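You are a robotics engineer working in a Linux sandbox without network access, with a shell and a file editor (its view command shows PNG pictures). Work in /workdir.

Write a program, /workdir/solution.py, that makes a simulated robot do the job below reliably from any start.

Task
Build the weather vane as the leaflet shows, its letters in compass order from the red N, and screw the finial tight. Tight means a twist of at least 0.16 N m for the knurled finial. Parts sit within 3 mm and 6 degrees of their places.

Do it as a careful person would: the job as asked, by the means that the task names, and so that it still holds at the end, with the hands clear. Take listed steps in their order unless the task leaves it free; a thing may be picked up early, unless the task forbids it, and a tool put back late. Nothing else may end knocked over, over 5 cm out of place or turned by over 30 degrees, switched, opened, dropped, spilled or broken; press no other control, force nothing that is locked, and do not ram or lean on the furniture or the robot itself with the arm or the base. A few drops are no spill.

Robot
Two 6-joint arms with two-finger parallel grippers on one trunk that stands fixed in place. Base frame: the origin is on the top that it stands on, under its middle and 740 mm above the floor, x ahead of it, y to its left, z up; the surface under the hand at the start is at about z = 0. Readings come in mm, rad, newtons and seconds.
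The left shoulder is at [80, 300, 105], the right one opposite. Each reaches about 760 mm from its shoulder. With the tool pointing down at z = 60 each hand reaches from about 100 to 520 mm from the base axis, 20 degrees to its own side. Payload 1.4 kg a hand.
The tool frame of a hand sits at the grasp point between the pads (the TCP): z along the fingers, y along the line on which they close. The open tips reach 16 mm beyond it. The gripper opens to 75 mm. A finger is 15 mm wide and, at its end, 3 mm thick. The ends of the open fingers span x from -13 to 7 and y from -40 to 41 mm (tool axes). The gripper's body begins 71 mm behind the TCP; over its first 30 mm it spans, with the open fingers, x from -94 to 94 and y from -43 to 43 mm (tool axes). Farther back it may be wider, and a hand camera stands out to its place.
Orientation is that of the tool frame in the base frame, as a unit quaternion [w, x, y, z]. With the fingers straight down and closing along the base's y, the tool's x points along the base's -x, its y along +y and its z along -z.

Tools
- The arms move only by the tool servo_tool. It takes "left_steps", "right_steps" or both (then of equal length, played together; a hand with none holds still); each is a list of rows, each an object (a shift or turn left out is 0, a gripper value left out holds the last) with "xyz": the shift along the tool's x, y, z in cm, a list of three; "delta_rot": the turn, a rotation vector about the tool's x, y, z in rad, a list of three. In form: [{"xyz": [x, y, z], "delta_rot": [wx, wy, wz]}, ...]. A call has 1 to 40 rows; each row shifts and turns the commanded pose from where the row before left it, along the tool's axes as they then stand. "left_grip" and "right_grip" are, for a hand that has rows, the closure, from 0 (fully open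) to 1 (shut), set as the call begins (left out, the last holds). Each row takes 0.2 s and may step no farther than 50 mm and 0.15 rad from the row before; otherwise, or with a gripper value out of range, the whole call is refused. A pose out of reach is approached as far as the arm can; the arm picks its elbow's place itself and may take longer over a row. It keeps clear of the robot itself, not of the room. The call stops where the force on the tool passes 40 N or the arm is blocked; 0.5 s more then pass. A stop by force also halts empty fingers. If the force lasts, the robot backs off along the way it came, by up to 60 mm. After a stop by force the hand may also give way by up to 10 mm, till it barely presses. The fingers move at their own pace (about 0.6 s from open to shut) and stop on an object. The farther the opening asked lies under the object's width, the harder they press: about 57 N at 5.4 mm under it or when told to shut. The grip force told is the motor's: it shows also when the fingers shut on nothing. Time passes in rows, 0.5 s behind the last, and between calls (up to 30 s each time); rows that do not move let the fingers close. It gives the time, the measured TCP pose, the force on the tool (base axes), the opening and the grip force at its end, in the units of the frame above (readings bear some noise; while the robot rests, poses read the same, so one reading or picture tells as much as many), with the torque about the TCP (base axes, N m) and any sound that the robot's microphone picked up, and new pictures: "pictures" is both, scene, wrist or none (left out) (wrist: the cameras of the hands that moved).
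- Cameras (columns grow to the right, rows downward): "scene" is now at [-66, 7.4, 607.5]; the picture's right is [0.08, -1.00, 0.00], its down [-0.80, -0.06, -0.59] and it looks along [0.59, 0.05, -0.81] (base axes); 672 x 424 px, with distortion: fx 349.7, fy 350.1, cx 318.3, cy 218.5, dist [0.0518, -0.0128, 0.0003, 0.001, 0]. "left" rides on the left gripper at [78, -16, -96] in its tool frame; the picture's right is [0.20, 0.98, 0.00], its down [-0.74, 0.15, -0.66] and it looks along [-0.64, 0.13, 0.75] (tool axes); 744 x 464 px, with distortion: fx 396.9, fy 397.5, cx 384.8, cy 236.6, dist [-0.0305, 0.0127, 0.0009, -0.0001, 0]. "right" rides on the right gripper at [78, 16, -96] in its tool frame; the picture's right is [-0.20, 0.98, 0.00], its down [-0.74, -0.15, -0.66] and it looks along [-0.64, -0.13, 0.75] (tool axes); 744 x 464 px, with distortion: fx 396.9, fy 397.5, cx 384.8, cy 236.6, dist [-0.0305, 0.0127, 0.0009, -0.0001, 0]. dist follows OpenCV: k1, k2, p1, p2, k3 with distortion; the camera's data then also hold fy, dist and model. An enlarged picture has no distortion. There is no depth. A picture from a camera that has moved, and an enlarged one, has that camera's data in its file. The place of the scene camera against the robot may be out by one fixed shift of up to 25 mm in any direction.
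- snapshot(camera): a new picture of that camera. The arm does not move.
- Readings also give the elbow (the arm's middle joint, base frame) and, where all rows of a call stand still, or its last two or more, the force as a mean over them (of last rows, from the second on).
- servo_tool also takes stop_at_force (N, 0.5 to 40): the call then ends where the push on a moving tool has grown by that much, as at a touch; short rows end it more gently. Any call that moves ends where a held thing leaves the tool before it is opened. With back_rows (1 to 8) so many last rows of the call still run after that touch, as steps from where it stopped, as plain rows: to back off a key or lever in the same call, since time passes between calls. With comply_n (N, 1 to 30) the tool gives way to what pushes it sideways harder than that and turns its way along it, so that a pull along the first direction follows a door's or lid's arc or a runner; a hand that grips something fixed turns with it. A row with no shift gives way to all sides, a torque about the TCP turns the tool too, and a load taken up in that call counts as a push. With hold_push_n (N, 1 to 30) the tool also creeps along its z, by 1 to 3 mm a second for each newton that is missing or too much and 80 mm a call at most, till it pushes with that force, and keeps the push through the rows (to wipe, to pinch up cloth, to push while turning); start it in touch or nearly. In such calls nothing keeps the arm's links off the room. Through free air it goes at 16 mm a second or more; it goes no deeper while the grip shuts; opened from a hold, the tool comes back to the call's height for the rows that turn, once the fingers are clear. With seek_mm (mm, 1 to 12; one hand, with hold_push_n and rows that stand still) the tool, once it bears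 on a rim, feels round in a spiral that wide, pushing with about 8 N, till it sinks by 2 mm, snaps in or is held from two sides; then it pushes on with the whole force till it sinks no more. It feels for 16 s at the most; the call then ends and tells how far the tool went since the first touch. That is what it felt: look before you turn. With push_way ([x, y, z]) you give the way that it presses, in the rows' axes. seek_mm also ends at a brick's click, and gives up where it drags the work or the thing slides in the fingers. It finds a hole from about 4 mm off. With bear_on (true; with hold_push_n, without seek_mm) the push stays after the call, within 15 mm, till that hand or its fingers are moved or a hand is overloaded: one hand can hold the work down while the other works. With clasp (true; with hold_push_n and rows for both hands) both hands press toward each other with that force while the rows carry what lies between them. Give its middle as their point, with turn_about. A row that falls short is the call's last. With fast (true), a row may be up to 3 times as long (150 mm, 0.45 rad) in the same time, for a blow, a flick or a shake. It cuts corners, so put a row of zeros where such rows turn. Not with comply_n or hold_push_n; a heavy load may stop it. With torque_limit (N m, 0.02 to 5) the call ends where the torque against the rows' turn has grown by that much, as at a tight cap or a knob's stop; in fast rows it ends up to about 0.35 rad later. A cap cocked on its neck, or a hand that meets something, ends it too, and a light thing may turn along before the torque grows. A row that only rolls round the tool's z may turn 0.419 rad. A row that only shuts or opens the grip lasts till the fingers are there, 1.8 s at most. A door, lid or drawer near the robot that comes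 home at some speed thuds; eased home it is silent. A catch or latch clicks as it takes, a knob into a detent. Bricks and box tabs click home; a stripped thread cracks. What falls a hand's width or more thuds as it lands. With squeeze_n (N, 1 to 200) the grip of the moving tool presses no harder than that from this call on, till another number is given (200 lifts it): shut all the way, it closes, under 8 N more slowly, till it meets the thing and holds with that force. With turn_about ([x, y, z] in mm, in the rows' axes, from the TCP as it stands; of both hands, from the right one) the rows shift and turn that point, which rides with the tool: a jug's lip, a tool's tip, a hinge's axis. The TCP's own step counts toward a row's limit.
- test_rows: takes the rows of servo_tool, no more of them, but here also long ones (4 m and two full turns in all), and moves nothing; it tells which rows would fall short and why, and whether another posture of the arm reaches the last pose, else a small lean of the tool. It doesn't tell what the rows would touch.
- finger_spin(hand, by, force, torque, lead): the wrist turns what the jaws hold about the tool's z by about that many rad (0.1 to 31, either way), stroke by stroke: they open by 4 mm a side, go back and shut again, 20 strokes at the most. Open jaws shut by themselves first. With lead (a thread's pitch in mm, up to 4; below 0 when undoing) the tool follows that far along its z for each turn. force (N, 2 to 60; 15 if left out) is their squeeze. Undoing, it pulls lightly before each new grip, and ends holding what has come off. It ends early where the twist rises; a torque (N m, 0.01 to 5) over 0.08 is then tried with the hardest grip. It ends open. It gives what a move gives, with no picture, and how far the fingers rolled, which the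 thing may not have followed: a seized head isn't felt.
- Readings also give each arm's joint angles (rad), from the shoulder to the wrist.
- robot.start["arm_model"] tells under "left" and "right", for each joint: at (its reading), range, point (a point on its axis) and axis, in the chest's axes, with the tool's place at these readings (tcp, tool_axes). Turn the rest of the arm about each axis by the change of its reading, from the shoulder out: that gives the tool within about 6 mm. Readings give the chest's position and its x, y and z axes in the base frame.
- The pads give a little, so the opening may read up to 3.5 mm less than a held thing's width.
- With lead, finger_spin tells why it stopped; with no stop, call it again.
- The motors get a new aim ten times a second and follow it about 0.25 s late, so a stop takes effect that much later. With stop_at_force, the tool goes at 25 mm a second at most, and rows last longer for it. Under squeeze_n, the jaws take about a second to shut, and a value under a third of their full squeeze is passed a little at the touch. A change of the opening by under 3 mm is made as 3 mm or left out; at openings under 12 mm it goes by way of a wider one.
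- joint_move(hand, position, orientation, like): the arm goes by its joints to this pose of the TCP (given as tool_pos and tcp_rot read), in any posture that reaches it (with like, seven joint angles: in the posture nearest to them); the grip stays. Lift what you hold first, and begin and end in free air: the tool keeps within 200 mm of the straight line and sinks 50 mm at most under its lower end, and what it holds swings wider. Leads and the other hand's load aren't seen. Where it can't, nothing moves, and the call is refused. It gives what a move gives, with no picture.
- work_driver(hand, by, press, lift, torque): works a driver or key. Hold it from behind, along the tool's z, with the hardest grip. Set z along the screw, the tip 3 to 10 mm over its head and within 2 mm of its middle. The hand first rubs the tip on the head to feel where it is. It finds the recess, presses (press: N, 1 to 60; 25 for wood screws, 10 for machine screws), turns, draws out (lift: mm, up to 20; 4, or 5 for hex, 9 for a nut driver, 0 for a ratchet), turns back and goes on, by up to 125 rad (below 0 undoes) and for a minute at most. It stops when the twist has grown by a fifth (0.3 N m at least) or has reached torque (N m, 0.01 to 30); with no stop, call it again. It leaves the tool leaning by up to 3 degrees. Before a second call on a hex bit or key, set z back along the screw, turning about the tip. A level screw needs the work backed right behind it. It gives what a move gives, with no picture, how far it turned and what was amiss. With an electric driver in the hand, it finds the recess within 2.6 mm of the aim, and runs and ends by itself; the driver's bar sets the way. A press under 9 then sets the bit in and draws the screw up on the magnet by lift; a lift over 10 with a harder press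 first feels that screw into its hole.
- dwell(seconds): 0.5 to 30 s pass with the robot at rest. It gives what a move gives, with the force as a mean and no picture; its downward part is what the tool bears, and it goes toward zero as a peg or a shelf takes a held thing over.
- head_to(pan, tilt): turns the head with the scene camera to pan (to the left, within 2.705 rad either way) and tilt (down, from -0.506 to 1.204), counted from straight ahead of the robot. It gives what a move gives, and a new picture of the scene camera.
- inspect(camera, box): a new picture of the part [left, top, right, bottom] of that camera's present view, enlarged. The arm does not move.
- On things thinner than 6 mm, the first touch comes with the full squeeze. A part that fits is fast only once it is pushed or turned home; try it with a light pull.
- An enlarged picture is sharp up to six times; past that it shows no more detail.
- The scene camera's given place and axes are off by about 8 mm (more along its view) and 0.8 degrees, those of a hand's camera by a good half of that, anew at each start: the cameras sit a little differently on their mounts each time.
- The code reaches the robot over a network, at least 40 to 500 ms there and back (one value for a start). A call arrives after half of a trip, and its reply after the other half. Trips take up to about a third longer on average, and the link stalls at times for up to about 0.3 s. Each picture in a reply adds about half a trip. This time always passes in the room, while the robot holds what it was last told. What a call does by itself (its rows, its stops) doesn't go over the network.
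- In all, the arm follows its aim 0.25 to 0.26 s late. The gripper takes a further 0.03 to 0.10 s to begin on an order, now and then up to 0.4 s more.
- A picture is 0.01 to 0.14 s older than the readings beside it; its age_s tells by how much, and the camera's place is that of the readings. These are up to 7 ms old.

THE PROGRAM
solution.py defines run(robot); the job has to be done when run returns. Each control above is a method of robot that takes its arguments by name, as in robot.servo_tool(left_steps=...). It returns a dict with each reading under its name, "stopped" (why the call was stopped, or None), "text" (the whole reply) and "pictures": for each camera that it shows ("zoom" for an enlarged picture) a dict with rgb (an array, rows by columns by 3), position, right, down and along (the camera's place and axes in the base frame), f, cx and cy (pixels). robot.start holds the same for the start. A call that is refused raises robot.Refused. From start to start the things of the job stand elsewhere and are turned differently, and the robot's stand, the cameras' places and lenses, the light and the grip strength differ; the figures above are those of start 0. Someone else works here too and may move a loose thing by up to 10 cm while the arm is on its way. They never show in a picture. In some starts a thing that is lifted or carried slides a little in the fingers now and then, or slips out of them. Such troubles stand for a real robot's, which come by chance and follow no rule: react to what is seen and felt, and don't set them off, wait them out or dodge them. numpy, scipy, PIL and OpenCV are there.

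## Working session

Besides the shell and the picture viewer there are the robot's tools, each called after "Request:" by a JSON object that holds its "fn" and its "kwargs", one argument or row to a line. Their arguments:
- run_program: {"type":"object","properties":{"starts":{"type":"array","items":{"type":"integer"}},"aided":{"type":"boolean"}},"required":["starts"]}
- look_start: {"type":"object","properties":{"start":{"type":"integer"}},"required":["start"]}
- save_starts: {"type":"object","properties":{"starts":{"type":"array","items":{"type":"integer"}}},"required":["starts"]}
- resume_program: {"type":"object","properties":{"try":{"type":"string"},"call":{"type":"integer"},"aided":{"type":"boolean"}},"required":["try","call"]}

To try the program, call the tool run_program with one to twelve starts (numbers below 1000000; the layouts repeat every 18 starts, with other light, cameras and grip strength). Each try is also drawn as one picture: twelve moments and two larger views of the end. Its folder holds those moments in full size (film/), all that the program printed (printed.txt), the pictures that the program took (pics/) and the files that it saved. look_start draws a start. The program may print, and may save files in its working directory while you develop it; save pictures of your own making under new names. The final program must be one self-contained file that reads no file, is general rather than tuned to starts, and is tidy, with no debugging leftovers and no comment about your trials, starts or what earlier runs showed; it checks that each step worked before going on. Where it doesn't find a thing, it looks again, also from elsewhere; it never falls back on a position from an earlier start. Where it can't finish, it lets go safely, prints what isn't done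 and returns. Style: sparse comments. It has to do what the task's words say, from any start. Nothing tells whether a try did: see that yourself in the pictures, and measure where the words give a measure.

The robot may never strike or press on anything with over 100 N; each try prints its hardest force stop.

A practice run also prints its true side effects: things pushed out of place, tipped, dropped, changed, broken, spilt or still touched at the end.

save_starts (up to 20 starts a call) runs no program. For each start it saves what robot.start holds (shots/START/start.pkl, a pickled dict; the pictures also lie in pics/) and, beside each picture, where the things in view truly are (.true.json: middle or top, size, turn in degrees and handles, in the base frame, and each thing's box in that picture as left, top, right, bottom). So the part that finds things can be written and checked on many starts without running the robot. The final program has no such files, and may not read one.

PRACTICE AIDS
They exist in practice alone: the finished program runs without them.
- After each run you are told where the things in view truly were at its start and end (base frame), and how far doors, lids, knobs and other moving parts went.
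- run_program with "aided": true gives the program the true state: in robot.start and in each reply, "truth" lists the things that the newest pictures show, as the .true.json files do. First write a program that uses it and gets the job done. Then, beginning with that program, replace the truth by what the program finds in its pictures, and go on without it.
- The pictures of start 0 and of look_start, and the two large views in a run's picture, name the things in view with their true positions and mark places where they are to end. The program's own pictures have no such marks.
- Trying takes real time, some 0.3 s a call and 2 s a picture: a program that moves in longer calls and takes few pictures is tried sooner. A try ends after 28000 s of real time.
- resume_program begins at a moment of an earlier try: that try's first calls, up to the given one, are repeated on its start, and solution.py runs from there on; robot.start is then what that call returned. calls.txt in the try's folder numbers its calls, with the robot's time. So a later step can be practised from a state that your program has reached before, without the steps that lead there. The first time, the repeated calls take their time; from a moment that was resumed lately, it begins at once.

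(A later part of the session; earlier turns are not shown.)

View /tmp/m.png

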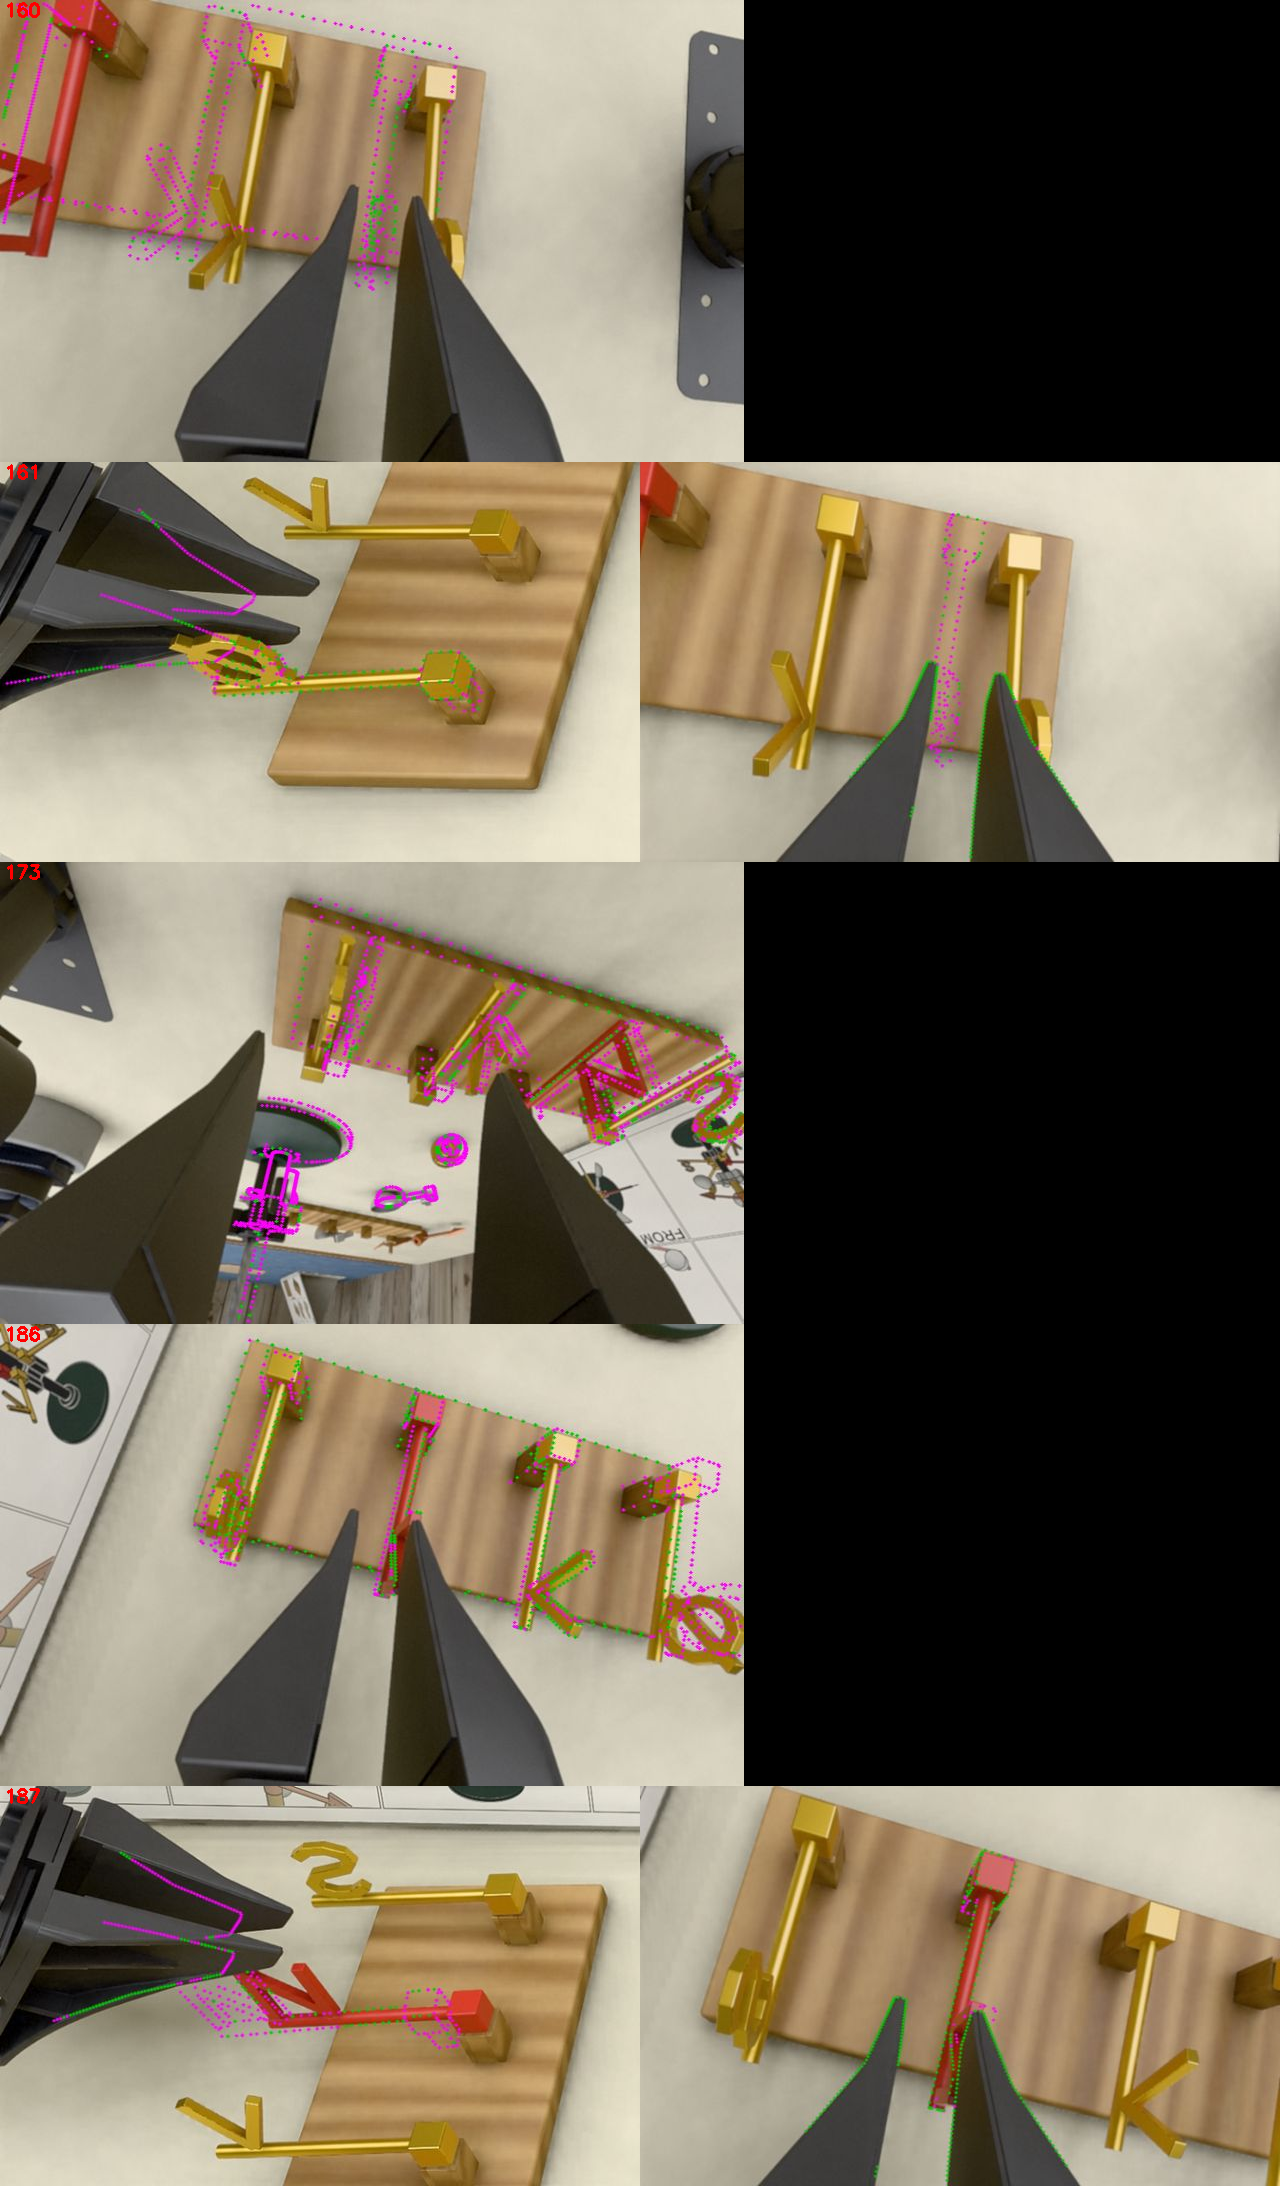

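```bash
cd /workdir; ls; wc -l src/*; cp -r src bak/src10; cat src/k_work.py
```

```text
__pycache__
bak
build.sh
dev
pics
runs
shots
solution.py
src
start0
survey
sv
   176 src/a_kin.py
   119 src/b_solid.py
   164 src/c_parts.py
   195 src/d_hand.py
   267 src/e_fit.py
   271 src/f_rig.py
   335 src/g_find.py
   191 src/h_bench.py
   310 src/i_plan.py
   261 src/j_look.py
   456 src/k_work.py
   264 src/l_build.py
  3009 total


# ---------------------------------------------------------------- taking and fitting one part

IN_HAND, STANDING, LYING = (1.5, 0.6, 1.5, 2, 3, 2), (2, 2, 0.6, 0.5, 0.5, 4), (2.5, 2.5, 1.5, 4, 4, 4)
LIGHT_GRIP, FIRM_GRIP, TWISTS, PITCH = 15.0, 36.0, (0.25, 0.29, 0.32, 0.32), 1.25
SQUEEZE, DRAW = 30.0, 28.0


def swung(part, degrees):
    """The pose of a held part after a turn between the finger tips."""
    return turning(rot(degrees * DEG), vec(-2, 0, 10)) @ part.T


class Worker(Observer):
    def find_hub(self, hub, arms):
        """Finds how a hub is turned, which may be any way; gives the views."""
        views = self.views_of(arms, apply(hub.world(), np.vstack([ring(100, z, 8) for z in (0, 65)])), 12)
        self.bench.find_turn(hub, views, PI if self.bench.on(hub) else hub.kind.period / 2)
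        return views

    def find_part(self, arm, part, context=None):
        """Measures a hand against a part that it is about to take; a context comes with a hand that has only just arrived."""
        bench, new = self.bench, context is not None
        hub = [t for t in part.chain() if t.kind in WAYS and t.parent]
        if hub and new:
            views = self.find_hub(hub[0], [arm])
        else:
            P = np.vstack([t.balls()[:, :3] for t in [part] + hub] + [apply(arm.frame.T, [(0, 0, 10)])])
            views = self.views_of([arm], P, 22 if new else 11)
        bodies, loose = bench.mounted(part, True) if part.parent else ([part], {part: STANDING if part.T[2, 2] > 0.9999 else LYING})
        tries = [(part.T, search, {**loose, arm.frame: NEW_POSE if search > 3 else NEAR_POSE}) for search in (3.0, 9.0, 20.0)[new:]]
        if new and loose[part] is LYING:
            tries += [(part.T @ S, 9.0, tries[0][2]) for S in rocked(part.kind, [12])]
        fit = self.best_fit([arm], views, bodies, tries, 0.72 if new else 0.6, context or ())
        if fit.support(part, *hub) < 0.42 or fit.seen(part, *hub, view=views[0]) > 70 and fit.support(part, *hub, view=views[0]) < 0.3:
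            fit.undo()
            part.checked = bool(hub)
            raise Trouble(f'the {part.kind.name} is not where it was')
        arm.learn()
        bench.reseat()

    def approach(self, plan, play=PLAY):
        """Brings the open fingers round a part."""
        arm, part, opening = plan.arm, plan.part, plan.width + 2 * play

        def tool(back):
            return backed(part.world() @ plan.symmetry @ plan.grasp, back)

        whole, seen = self.arrive(arm, tool(BACK), -tool(0)[:3, 2], opening)
        context = [(whole, t) for t in seen if t is not part and t.parent is None]
        for attempt in itertools.count():
            self.find_part(arm, part, None if attempt else context)
            miss = (inv(tool(14)) @ arm.frame.T)[:3, 3]
            if attempt and norm(miss[:2]) < 0.9 + 0.4 * attempt + (play - PLAY) / 3:
                break
            if attempt == 6:
                part.checked = part.parent is not None
                raise Trouble(f'the hand does not line up with the {part.kind.name}')
            Q = ik(arm.hand, np.array([tool(14), tool(0)]))
            if self.bench.obstacles(arm, [part]).of_arm(arm.hand, Q, opening).min() < -2 or arm.margin(Q).min() < 0.02:
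                raise Trouble(f'the {part.kind.name} lies otherwise than was thought')
            arm.come(tool(14), tool(0)[:3, 2] * 16)
        note('pick miss', miss)  #dbg
        arm.follow(arm.line(tool(0)), 40)

    def pick(self, plan):
        arm, part = plan.arm, plan.part
        self.approach(plan)
        off = (inv(part.world() @ plan.symmetry @ plan.grasp) @ arm.frame.T)[:3, 3]
        arm.grip(0, SQUEEZE)
        note('width', arm.opening, off)  #dbg
        part.checked = False
        if arm.shut_past(plan.width) or arm.opening > plan.width + 3:
            arm.grip(plan.width + 2 * PLAY)
            raise Trouble(f'the fingers missed the {part.kind.name}')
        lifted = shifted(arm.frame.T, LIFT * EZ)
        sockets = [(t, seat) for t in self.bench.things for seat in RACK_SEATS
                   if t.kind is LETTER_RACK and norm(apply(t.T, seat) - part.T[:3, 3]) < 12]
        arm.take(part, inv(plan.grasp @ pose(off * (1, 0, 1))), plan.width)
        if sockets:
            self.draw(arm, *sockets[0])
        arm.follow(arm.line(lifted), 45)
        self.find_in_hand([arm])

    def draw(self, arm, rack, seat):
        """Rocks a peg out of its socket; where it binds, the light rack comes along and is set down again."""
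        part, flat, t = arm.held, rack.T, np.linspace(0, 1, 61)[:, None]
        home, tool = part.world(), arm.frame.T
        level = pose(home[:3, 3], rz(heading(home[:3, 0])))
        far_end = vec(0, -math.copysign(125, seat[1]), 0)
        hanging = flat @ turning(rx(math.asin(DRAW / (seat - far_end)[1])), far_end)
        for rocking in (3, 4.5, 6):
            swings = Rot.from_rotvec(rocking * DEG * np.sin(2 * PI * t * (5, 3, 2)) * (1, 1, 0.5)).as_matrix()
            arm.follow(ik(arm.hand, level @ pose(DRAW * t * EZ + vec(0, 0, -9) - swings @ vec(0, 0, -9), swings) @ inv(part.T)), 70)
            views = self.views_of([arm], apply(flat, seat + np.vstack([ring(60, z, 8) for z in (-32, 30)])), 5)
            fit = self.best_fit([arm], views, [rack], [(T, 9.0, {rack: (4, 4, 3, 2, 2, 3)}) for T in (flat, hanging)], 1.0)
            risen = apply(rack.T, seat)[2] - seat[2]
            note('drawn', rocking, risen, fit.support(rack), (rack.T - flat)[:3, 3])  #dbg
            fit.undo()
            if risen < 8:
                return
            arm.follow(arm.line(tool), 40)
        self.let_go(arm, None, home)
        raise Trouble(f'the {part.kind.name} sticks in its rack')

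    def best_fit(self, arms, views, bodies, tries, enough, context=()):
        """Fits bodies till each view agrees well enough; a try is a pose of the first, a search and what may move."""
        part, start, found = bodies[0], bodies[0].T, []
        for part.T, search, loose in tries:
            fit = self.measure(arms, views, bodies, loose, search, context)
            least = min([o.support() for o in fit.outlines if o.body in bodies and o.weight.sum() > max(20, 0.15 * fit.seen(o.body))], default=0)
            worth = fit.support() + fit.support(part) + least + 0.6 * fit.contrast(*bodies) - 0.02 * min(len(found), 3)
            found.append((worth, fit, {frame: frame.T for frame in fit.before}))
            fit.before[part] = start
            fit.undo()
            if least > enough:
                break
        _, fit, poses = max(found, key=lambda f: f[0])
        for frame, T in poses.items():
            frame.T = T
        return fit

    def find_in_hand(self, arms):
        """Measures how a part sits in the fingers, also if it has slid or swung in them."""
        arm, part = arms[0], arms[0].held
        views = self.views_of(arms, part.balls()[:, :3], 22)
        swings = [EY * a for a in (0, 12, -12, 25, -25, 40, -40, 60, -60)]
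        swings += [part.T[:3, 0] * a for a in (15, -15, 35, -35, 60, -60) if arm.width < 7]
        fit = self.best_fit(arms, views, [part], [(swung(part, swing), 10.0, {part: (3, 1, 3, 4, 6, 4)}) for swing in swings], 0.58)
        if fit.support(part) < 0.42:
            fit.undo()
            raise Trouble(f'the {part.kind.name} is not seen in the fingers')
        arm.learn()
        for watcher in arms[1:]:
            watcher.update()

    def watch_post(self, plan, arm):
        """A posture in which the idle arm is out of the way and its camera sees the place where a part engages."""
        worker, site, mouth = plan.arm, plan.site, plan.site.mouth()
        pick, hover = plan.part.world() @ plan.symmetry @ plan.grasp, site.goal(site.entry) @ plan.grasp
        poses = [pick, shifted(pick, 90 * EZ), shifted(hover, 40 * EZ), site.goal(plan.height) @ plan.grasp]
        poses += [turning(rz(-a), mouth) @ hover for a in np.linspace(0, plan.turn or FIRST_STROKE, 5) if site.way == 'screw']
        work = ik(worker.hand, np.array(poses))
        work = np.vstack([work, np.linspace(work[1], work[2], 6)])
        Q, eyes, cost = self.posts(arm, mouth, (190, 230, 280, 340, 400, 470), (-4, 8, 20, 32, 45))
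        centres, radii = arm_balls(arm.hand, Q)
        room = ball_gaps(centres, radii, worker.balls(work)).min(1)
        lines = np.vstack([beads(P, self.rig.scene.world()[:3, 3], 22) for P in (mouth, pick[:3, 3])])
        cost += np.where(room > 30, 30 * np.exp(-abs(room) / 25), np.inf) + 3 * (ball_gaps(centres, radii, lines).min(1) < 0)
        cost += 2 * (unit(mouth - eyes) @ unit(mouth - (hover @ worker.mount.T)[:3, 3])) ** 2
        cost[0] -= 1.0
        blockers = [(BODIES[worker.hand], hover)] + [(f, hover @ pose(s * plan.width / 2 * EY)) for s, f in FINGERS.items()]
        blockers += [(t.solid, t.world()) for t in self.bench.things if t.parent and t is not plan.part and site.way == 'peg' and t is not site.host]
        live = np.argsort(cost)[:min(60, np.isfinite(cost).sum())]
        cost[live] += 8 * self.hidden_share(eyes[live], mouth + np.vstack([ring(6, z, 4) for z in (-6, 1, 8, 16)]), blockers)
        note('post', arm.hand, len(live), cost[live].min() if len(live) else '')  #dbg
        return Q[live[cost[live].argmin()]] if len(live) else None

    def post_watcher(self, plan):
        """Sends the idle arm to watch, if it can; gives the arms whose cameras see the site."""
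        arm = self.arms[OTHER[plan.arm.hand]]
        q = None if arm.held else self.watch_post(plan, arm)
        if q is None:
            self.park(arm)
            return [plan.arm]
        if norm(q - arm.q) > 1e-6:
            self.travel(arm, q)
            self.locate(arm)
            views = self.views_of([arm], plan.site.mouth() + np.vstack([ring(25, z, 4) for z in (-80, 20)]), 15)
            bodies, loose = self.site_bodies(plan.site, views)
            fit = self.best_fit([arm], views, bodies, [(bodies[0].T, search, {**loose, arm.frame: NEW_POSE}) for search in (7.0, 16.0, 28.0)], 0.7)
            if fit.support(view=views[1]) < 0.6:
                fit.undo()
            arm.learn()
        return [plan.arm, arm]

    def site_bodies(self, site, views=None):
        """The things that mark a site, and how far a fit may move them; with views, a hub's turn is looked for anew."""
        if views and site.way == 'peg':
            self.bench.find_turn(site.host, views, 0.5)
        bodies, loose = self.bench.mounted(site.host)
        return bodies + [t for t in self.bench.on(self.bench.foot)[-3:] if t.kind in ROUND], loose

    def gauge(self, plan, arms, search=3.0, new=False):
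        """Measures a held part against its site: how far its leading end is from the seat, and how it is turned."""
        part, site = plan.part, plan.site
        tip = vec(0, 0, -PEG * (site.way == 'peg'))
        if new:
            self.bench.plant()
        views = self.views_of(arms, apply(part.world(), tip) + np.vstack([ring(20, z, 4) for z in (-30, 45)]), 8 + search)
        bodies, loose = self.site_bodies(site, new and views)
        loose[part] = IN_HAND
        wide = {**loose, **{arm.frame: NEW_POSE if new or arm is arms[0] else NEAR_POSE for arm in arms}}
        tries = [(part.T, search, {**loose, arms[0].frame: NEW_POSE if new else NEAR_POSE}), (part.T, 8.0, wide), (part.T, 16.0, wide)]
        tries += [(swung(part, 5 * axis), 10.0, wide) for axis in (EY, -EY, EX, -EX, EZ, -EZ) if new]
        fit = self.best_fit(arms, views, [part] + bodies, tries, 0.68)
        if len(arms) > 1 and fit.seen(part, view=views[2]) > 30 and fit.support(part, view=views[2]) + fit.contrast(part, view=views[2]) < 0.85:
            fit.undo()
            self.best_fit(arms[:1], views[:2], [part] + bodies, tries[:1], 0.68)
            Fit(views[2:], [part] + bodies + arms[0].fingers, 50, WIDE_REACHES, 150, loose={arms[1].frame: 2 * vec(*NEW_POSE)})
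            fit = self.best_fit(arms, views, [part] + bodies, [(part.T, search, wide) for search in (5.0, 10.0)], 0.68)
        if fit.support(part) < 0.42 or fit.support(site.host) < 0.35:
            fit.undo()
            self.bench.plant()
            self.find_in_hand(arms)
            fit = self.measure(arms, views, [part] + bodies, wide, 12.0)
            if fit.support(site.host) < 0.3:
                fit.undo()
                raise Trouble(f'the {site.host.kind.name} is not where it was')
        for arm in arms:
            arm.learn()
        off = inv(site.goal()) @ part.world()
        note('off', apply(off, tip) - tip - site.entry * EZ, rotvec(off[:3, :3]) / DEG)  #dbg
        return apply(off, tip) - tip, rotvec(off[:3, :3])

    def engage(self, plan, arms):
        """Lines a held part up over its site and lowers it till it is seen to have entered."""
        arm, part, site = plan.arm, plan.part, plan.site

        def tool(height):
            T = site.goal(height) @ inv(part.T)
            if reach_cost(arm, [T[None]], 0.01)[0] == np.inf:
                raise Trouble(f'the {part.kind.name} sits badly in the fingers')
            return T

        self.arrive(arm, tool(site.entry + HOVER), EZ)
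        depth, enough = (4.5, 0.6) if site.way == 'screw' else (7.0, 3.0)
        for attempt in range(4):
            arm.come(tool(site.entry + 13), -12 * EZ)
            for each in arms if attempt else []:
                self.locate(each)
            self.gauge(plan, arms, 9.0, True)
            for k in range(7):
                arm.come(tool(site.entry + 4.5), -15 * EZ)
                at, turn = self.gauge(plan, arms)
                slack = 1 + 0.12 * k
                if norm(at[:2]) < 0.8 * slack and norm(turn[:2]) < 1.2 * DEG * slack and (site.way != 'peg' or abs(turn[2]) < 2.5 * DEG * slack):
                    break
            if norm(at[:2]) > 2.5:
                continue
            arm.go_on(shifted(arm.frame.T, (site.entry - depth - at[2]) * EZ))
            for shake in (1.1, 1.3, None):
                at, turn = self.gauge(plan, arms, 6.0)
                if at[2] < site.entry - enough and norm(at[:2]) < 2.0:
                    return at[2]
                if not shake or norm(at[:2]) > 3.0:
                    break
                arm.shake_to(tool(site.entry - depth), shake)
        raise Trouble(f'the {part.kind.name} does not go in')

    def let_go(self, arm, host, T):
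        part, width = arm.held, arm.width
        part.T, part.parent, arm.held = T, host, None
        arm.grip(width + 2 * PLAY)
        self.back_off(arm)

    def back_off(self, arm):
        """Draws a hand out along its fingers, or upward where that is freer."""
        T, obstacles = arm.frame.T, self.bench.obstacles(arm)
        lines = [arm.line(shifted(backed(T, back), up * EZ)) for back, up in ((BACK, 0), (BACK, 12), (BACK / 2, 0), (BACK / 2, 25), (0, 30))]
        worth = [obstacles.of_arm(arm.hand, Q, arm.opening).clip(None, 6).mean() - 0.5 * k - 50 * (arm.margin(Q).min() < 0)
                 for k, Q in enumerate(lines)]
        arm.follow(lines[int(np.argmax(worth))], 70)

    def lower(self, plan, arms, height):
        """Takes a part that has entered down in growing steps, and rocks it on where it binds."""
        arm, part, site = plan.arm, plan.part, plan.site
        step, stalls = 9.0, 0
        while height > plan.height + 1:
            goal = max(plan.height - 1.2, height - step)
            if site.way == 'slide':
                site.seat = pose(site.seat[:3, 3], rz(heading(part.world()[:3, 0]) - heading(site.host.world()[:3, 0])))
            if step < 9:
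                arm.shake_to(site.goal(goal) @ inv(part.T), 1.2)
            else:
                arm.follow(arm.line(site.goal(goal) @ inv(part.T)), 40)
            before = height
            *beside, height = self.gauge(plan, arms, 5.0)[0]
            if norm(beside) > 7:
                raise Trouble(f'the {part.kind.name} went down beside its place')
            if height < goal + 3.5:
                height, step = min(height, goal + 1.2), min(50, 2.2 * step)
            elif stalls < 4:
                note('STALL', height, goal)  #dbg
                step, stalls = 6.0, stalls + (height > before - 3)
            elif height > 4:
                raise Trouble(f'the {part.kind.name} binds on its way down')
            else:
                return

    def place(self, plan, arms):
        arm, part, site = plan.arm, plan.part, plan.site
        height = self.engage(plan, arms)
        if site.way == 'screw':
            self.twist(arm, FIRST_STROKE, 1.5)
            seat = pose(height * EZ) @ site.seat
        else:
            self.lower(plan, arms, height)
            seat = site.seat @ SAG if site.way == 'peg' else site.seat
        self.let_go(arm, site.host, seat)
        part.checked = False
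        self.check_seat(part, arms)

    def check_seat(self, part, arms):
        """Measures a part that was let go of on the vane; one that isn't there is forgotten."""
        views = self.views_of(arms, part.balls()[:, :3], 20)
        seat = part.T  #dbg
        if part.kind in (HUB3, HUB4, FISH):
            self.bench.find_turn(part, views, PI if part.kind is FISH else part.kind.period / 2)
        elif part.parent.kind in WAYS:
            self.bench.find_turn(part.parent, views, 0.7)
        bodies, loose = self.bench.mounted(part)
        loose[part] = (0.4, 0.4, 6, 2, 2, 4)
        fit = self.measure(arms, views, bodies, loose, 7.0)
        note('seated', part.kind.name, fit.support(part), (inv(seat) @ part.T)[:3, 3], rotvec((inv(seat) @ part.T)[:3, :3]) / DEG)  #dbg
        if fit.support(part) < 0.4:
            raise Trouble(f'the {part.kind.name} is not seen on the vane')
        part.checked = True
        self.bench.reseat()

    def lay(self, plan):
        """Puts a held part down on the table, as it is thought to sit in the fingers if it can't be seen there."""
        arm, part, site = plan.arm, plan.part, plan.site
        self.arrive(arm, site.goal(site.entry + HOVER) @ inv(part.T), EZ)
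        planned = part.T
        try:
            self.find_in_hand([arm])
        except Trouble:
            if arm.shut_past(arm.width):
                raise
        T = site.goal(0.3) @ inv(part.T)
        if apart(planned, part.T)[1] > 0.15 and self.bench.obstacles(arm).of_arm(arm.hand, ik(arm.hand, T[None]), arm.opening)[0] < 0 or reach_cost(arm, [T[None]], 0.01)[0] == np.inf:
            T = site.goal(0.3) @ inv(planned)
            T = shifted(T, (0.3 - apply(T @ part.T, part.solid.points)[:, 2].min()).clip(0) * EZ)
        arm.come(T, -25 * EZ)
        self.let_go(arm, None, site.seat)
        views = self.views_of([arm], part.balls()[:, :3], 20)
        part.disturbed = True
        part.checked = self.measure([arm], views, [part], {part: STANDING if part.T[2, 2] > 0.9999 else LYING}, 9.0).support(part) > 0.55
        arm.learn()

    def shove(self, plan):
        """Slides a part over the table with the finger tips; where it has got to is looked at afterwards."""
        arm, part = plan.arm, plan.part
        self.approach(plan)
        part.T, part.checked, part.disturbed = plan.rest, False, True
        arm.follow(arm.line(shifted(arm.frame.T, plan.shove)), 40)
        self.back_off(arm)

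    def twist(self, arm, turn, sink=0.0, speed=90.0):
        """Swings a hand clockwise about the mast."""
        axis, T = self.bench.foot.T[:3, 3], arm.frame.T
        steps = np.linspace(0, 1, int(abs(turn) / 0.05) + 2)[1:]
        arm.follow(ik(arm.hand, np.array([shifted(turning(rz(-turn * t), axis) @ T, -sink * t * EZ) for t in steps])), speed)

    def sweep(self, hub, plan):
        """Turns a hub on the mast by leading it between open fingers."""
        arm, idle = plan.arm, self.arms[OTHER[plan.arm.hand]]
        if self.bench.obstacles(idle, extra=self.bench.swept([CUP, *LETTERS])).of_arm(idle.hand, idle.q[None], idle.opening)[0] < 15:
            self.park(idle)
        self.approach(plan, LEAD_PLAY)
        slack = math.copysign(LEAD_PLAY / norm((arm.frame.T - hub.world())[:2, 3]), plan.turn)
        start = hub.T  #dbg
        hub.T = hub.T @ pose(R=rz(plan.turn))
        self.twist(arm, -plan.turn - slack / 2, speed=55.0)
        self.back_off(arm)
        self.locate(arm)
        views = self.find_hub(hub, [arm])
        bodies, loose = self.bench.mounted(hub, True)
        fit = self.measure([arm], views, bodies, {**loose, arm.frame: NEW_POSE}, 9.0)
        note('swept', plan.turn / DEG, rotvec((inv(start) @ hub.T)[:3, :3]) / DEG, fit.support(hub, *self.bench.on(hub)))  #dbg
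        if fit.support(hub, *self.bench.on(hub)) < 0.42:
            fit.undo()
            raise Trouble(f'the {hub.kind.name} is not seen after its turn')
        arm.learn()
        self.bench.reseat()

    def gauge_finial(self, finial, arms):
        """Measures how far the finial stands above its seat."""
        bench = self.bench
        bench.plant()
        bodies = [finial, bench.on(bench.foot)[-3], bench.foot]
        views = self.views_of(arms, apply(finial.world(), np.vstack([ring(18, z, 4) for z in (-65, 42)])), 10)
        loose = {bench.foot: PLANTED, finial: (0.2, 0.2, 2, 0.5, 0.5, 0.1)}
        wide = {**loose, **{arm.frame: NEW_POSE for arm in arms}}
        fit = self.best_fit(arms, views, bodies, [(finial.T, 5.0, loose), (finial.T, 10.0, wide), (finial.T, 24.0, wide)], 0.55)
        if fit.support(finial) < 0.42 or finial.T[2, 3] < SEATS[-1] - 1.5:
            fit.undo()
            finial.checked = False
            raise Trouble('the finial is not seen on the mast')
        for arm, view in zip(arms, views[1:]):
            if fit.support(finial, view=view) > 0.42:
                arm.learn()
            arm.update()
        finial.T = pose(finial.T[2, 3] * EZ, rz(heading(finial.T[:3, 0])))
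        note('finial', finial.T[2, 3] - SEATS[-1], bench.foot.T[:3, 3])  #dbg
        return finial.T[2, 3] - SEATS[-1]

    def screw(self, finial):
        """Turns the finial down stroke by stroke, till firm strokes at its seat stop on the twist or take it no farther."""
        plan = plan_strokes(self.bench, finial)
        if plan.cost == np.inf:
            raise Trouble('no hand can turn the finial')
        note('STROKES', plan.arm.hand, plan.cost, plan.turn / DEG, plan.start / DEG)  #dbg
        arm, turn, sink = plan.arm, plan.turn, PITCH * plan.turn / (2 * PI)
        finial.T = pose(finial.T[2, 3] * EZ, rz(plan.start))
        plan.site, arm.width = Site(self.bench.foot, pose(SEATS[-1] * EZ, rz(plan.start)), 6.0, 'screw'), plan.width

        def arc(end, down=0.0):
            start = -heading((inv(finial.world()) @ arm.frame.T @ inv(plan.grasp))[:3, 0] @ rz(-turn / 2)) + turn / 2
            t = np.linspace(0, 1, int(abs(end - start) / 0.05) + 2)
            return ik(arm.hand, finial.world() @ pose(-down * t[:, None] * EZ, rz(-start - (end - start) * t)) @ plan.grasp)

        arms = self.post_watcher(plan)
        self.approach(plan)
        for k in (1, 2, 3):
            arm.follow(arc(turn * k / 3), 90, learn=0.5)
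            height = self.gauge_finial(finial, arms)
        low, idle, checks, stop = height, 0, 0, ''
        while idle < 12 and checks < len(TWISTS):
            arm.follow(arc(0), 210)
            height = self.gauge_finial(finial, arms)
            low, idle = (height, 0) if height < low - 0.25 else (low, idle)
            if height < 1.2 or height < 2.2 and (idle > 3 or 'torque' in stop):
                stop = self.stroke(arm, arc, min(turn, 0.6) if checks else turn, 0.5, FIRM_GRIP, TWISTS[checks])
                checks, idle = checks + ('torque' in stop or not stop and idle > (1 if height < 0.5 else 4)), idle + 1
                continue
            for _ in range(int(np.clip((height - 0.7) / sink, 1, 4))):
                idle += 1
                stop = self.stroke(arm, arc, turn, sink + (1.5 if idle > 5 and height > 6 else 0.5), LIGHT_GRIP, TWISTS[0])
                if stop:
                    break
                finial.T = shifted(finial.T, -sink * EZ)
        arm.follow(arc(0), 210)
        height = self.gauge_finial(finial, arms)
        self.back_off(arm)
        if checks < len(TWISTS) or height > 1.0:
            raise Trouble(f'the finial stays {height:.1f} mm above its seat')

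    def stroke(self, arm, arc, turn, down, squeeze, twist):
        """Grips the finial, swings it round and lets go; tells what, if anything, stopped the swing."""
        if apart(arm.frame.T, fk(arm.hand, arc(0)[-1]))[1] > 0.2:
            arm.follow(arc(0), 210)
        arm.grip(0, squeeze)
        note('gripped', arm.opening, self.rig.reply[arm.hand + '_wrist_torque'], self.rig.reply[arm.hand + '_ft_force'])  #dbg
        if abs(arm.opening - arm.width + 1) > 2:
            arm.grip(arm.width + 2 * PLAY)
            raise Trouble('the fingers missed the finial')
        try:
            arm.follow(arc(turn, down), 160 if squeeze == LIGHT_GRIP else 100, torque_limit=twist)
        except Stopped as stop:
            return str(stop)
        note('stroke', squeeze, self.rig.reply[arm.hand + '_wrist_torque'], self.rig.reply[arm.hand + '_ft_force'], (arm.order - arm.read) * 1000, self.rig.reply.get('sound'))  #dbg
        arm.grip(arm.width + 2 * PLAY)
        return ''
```

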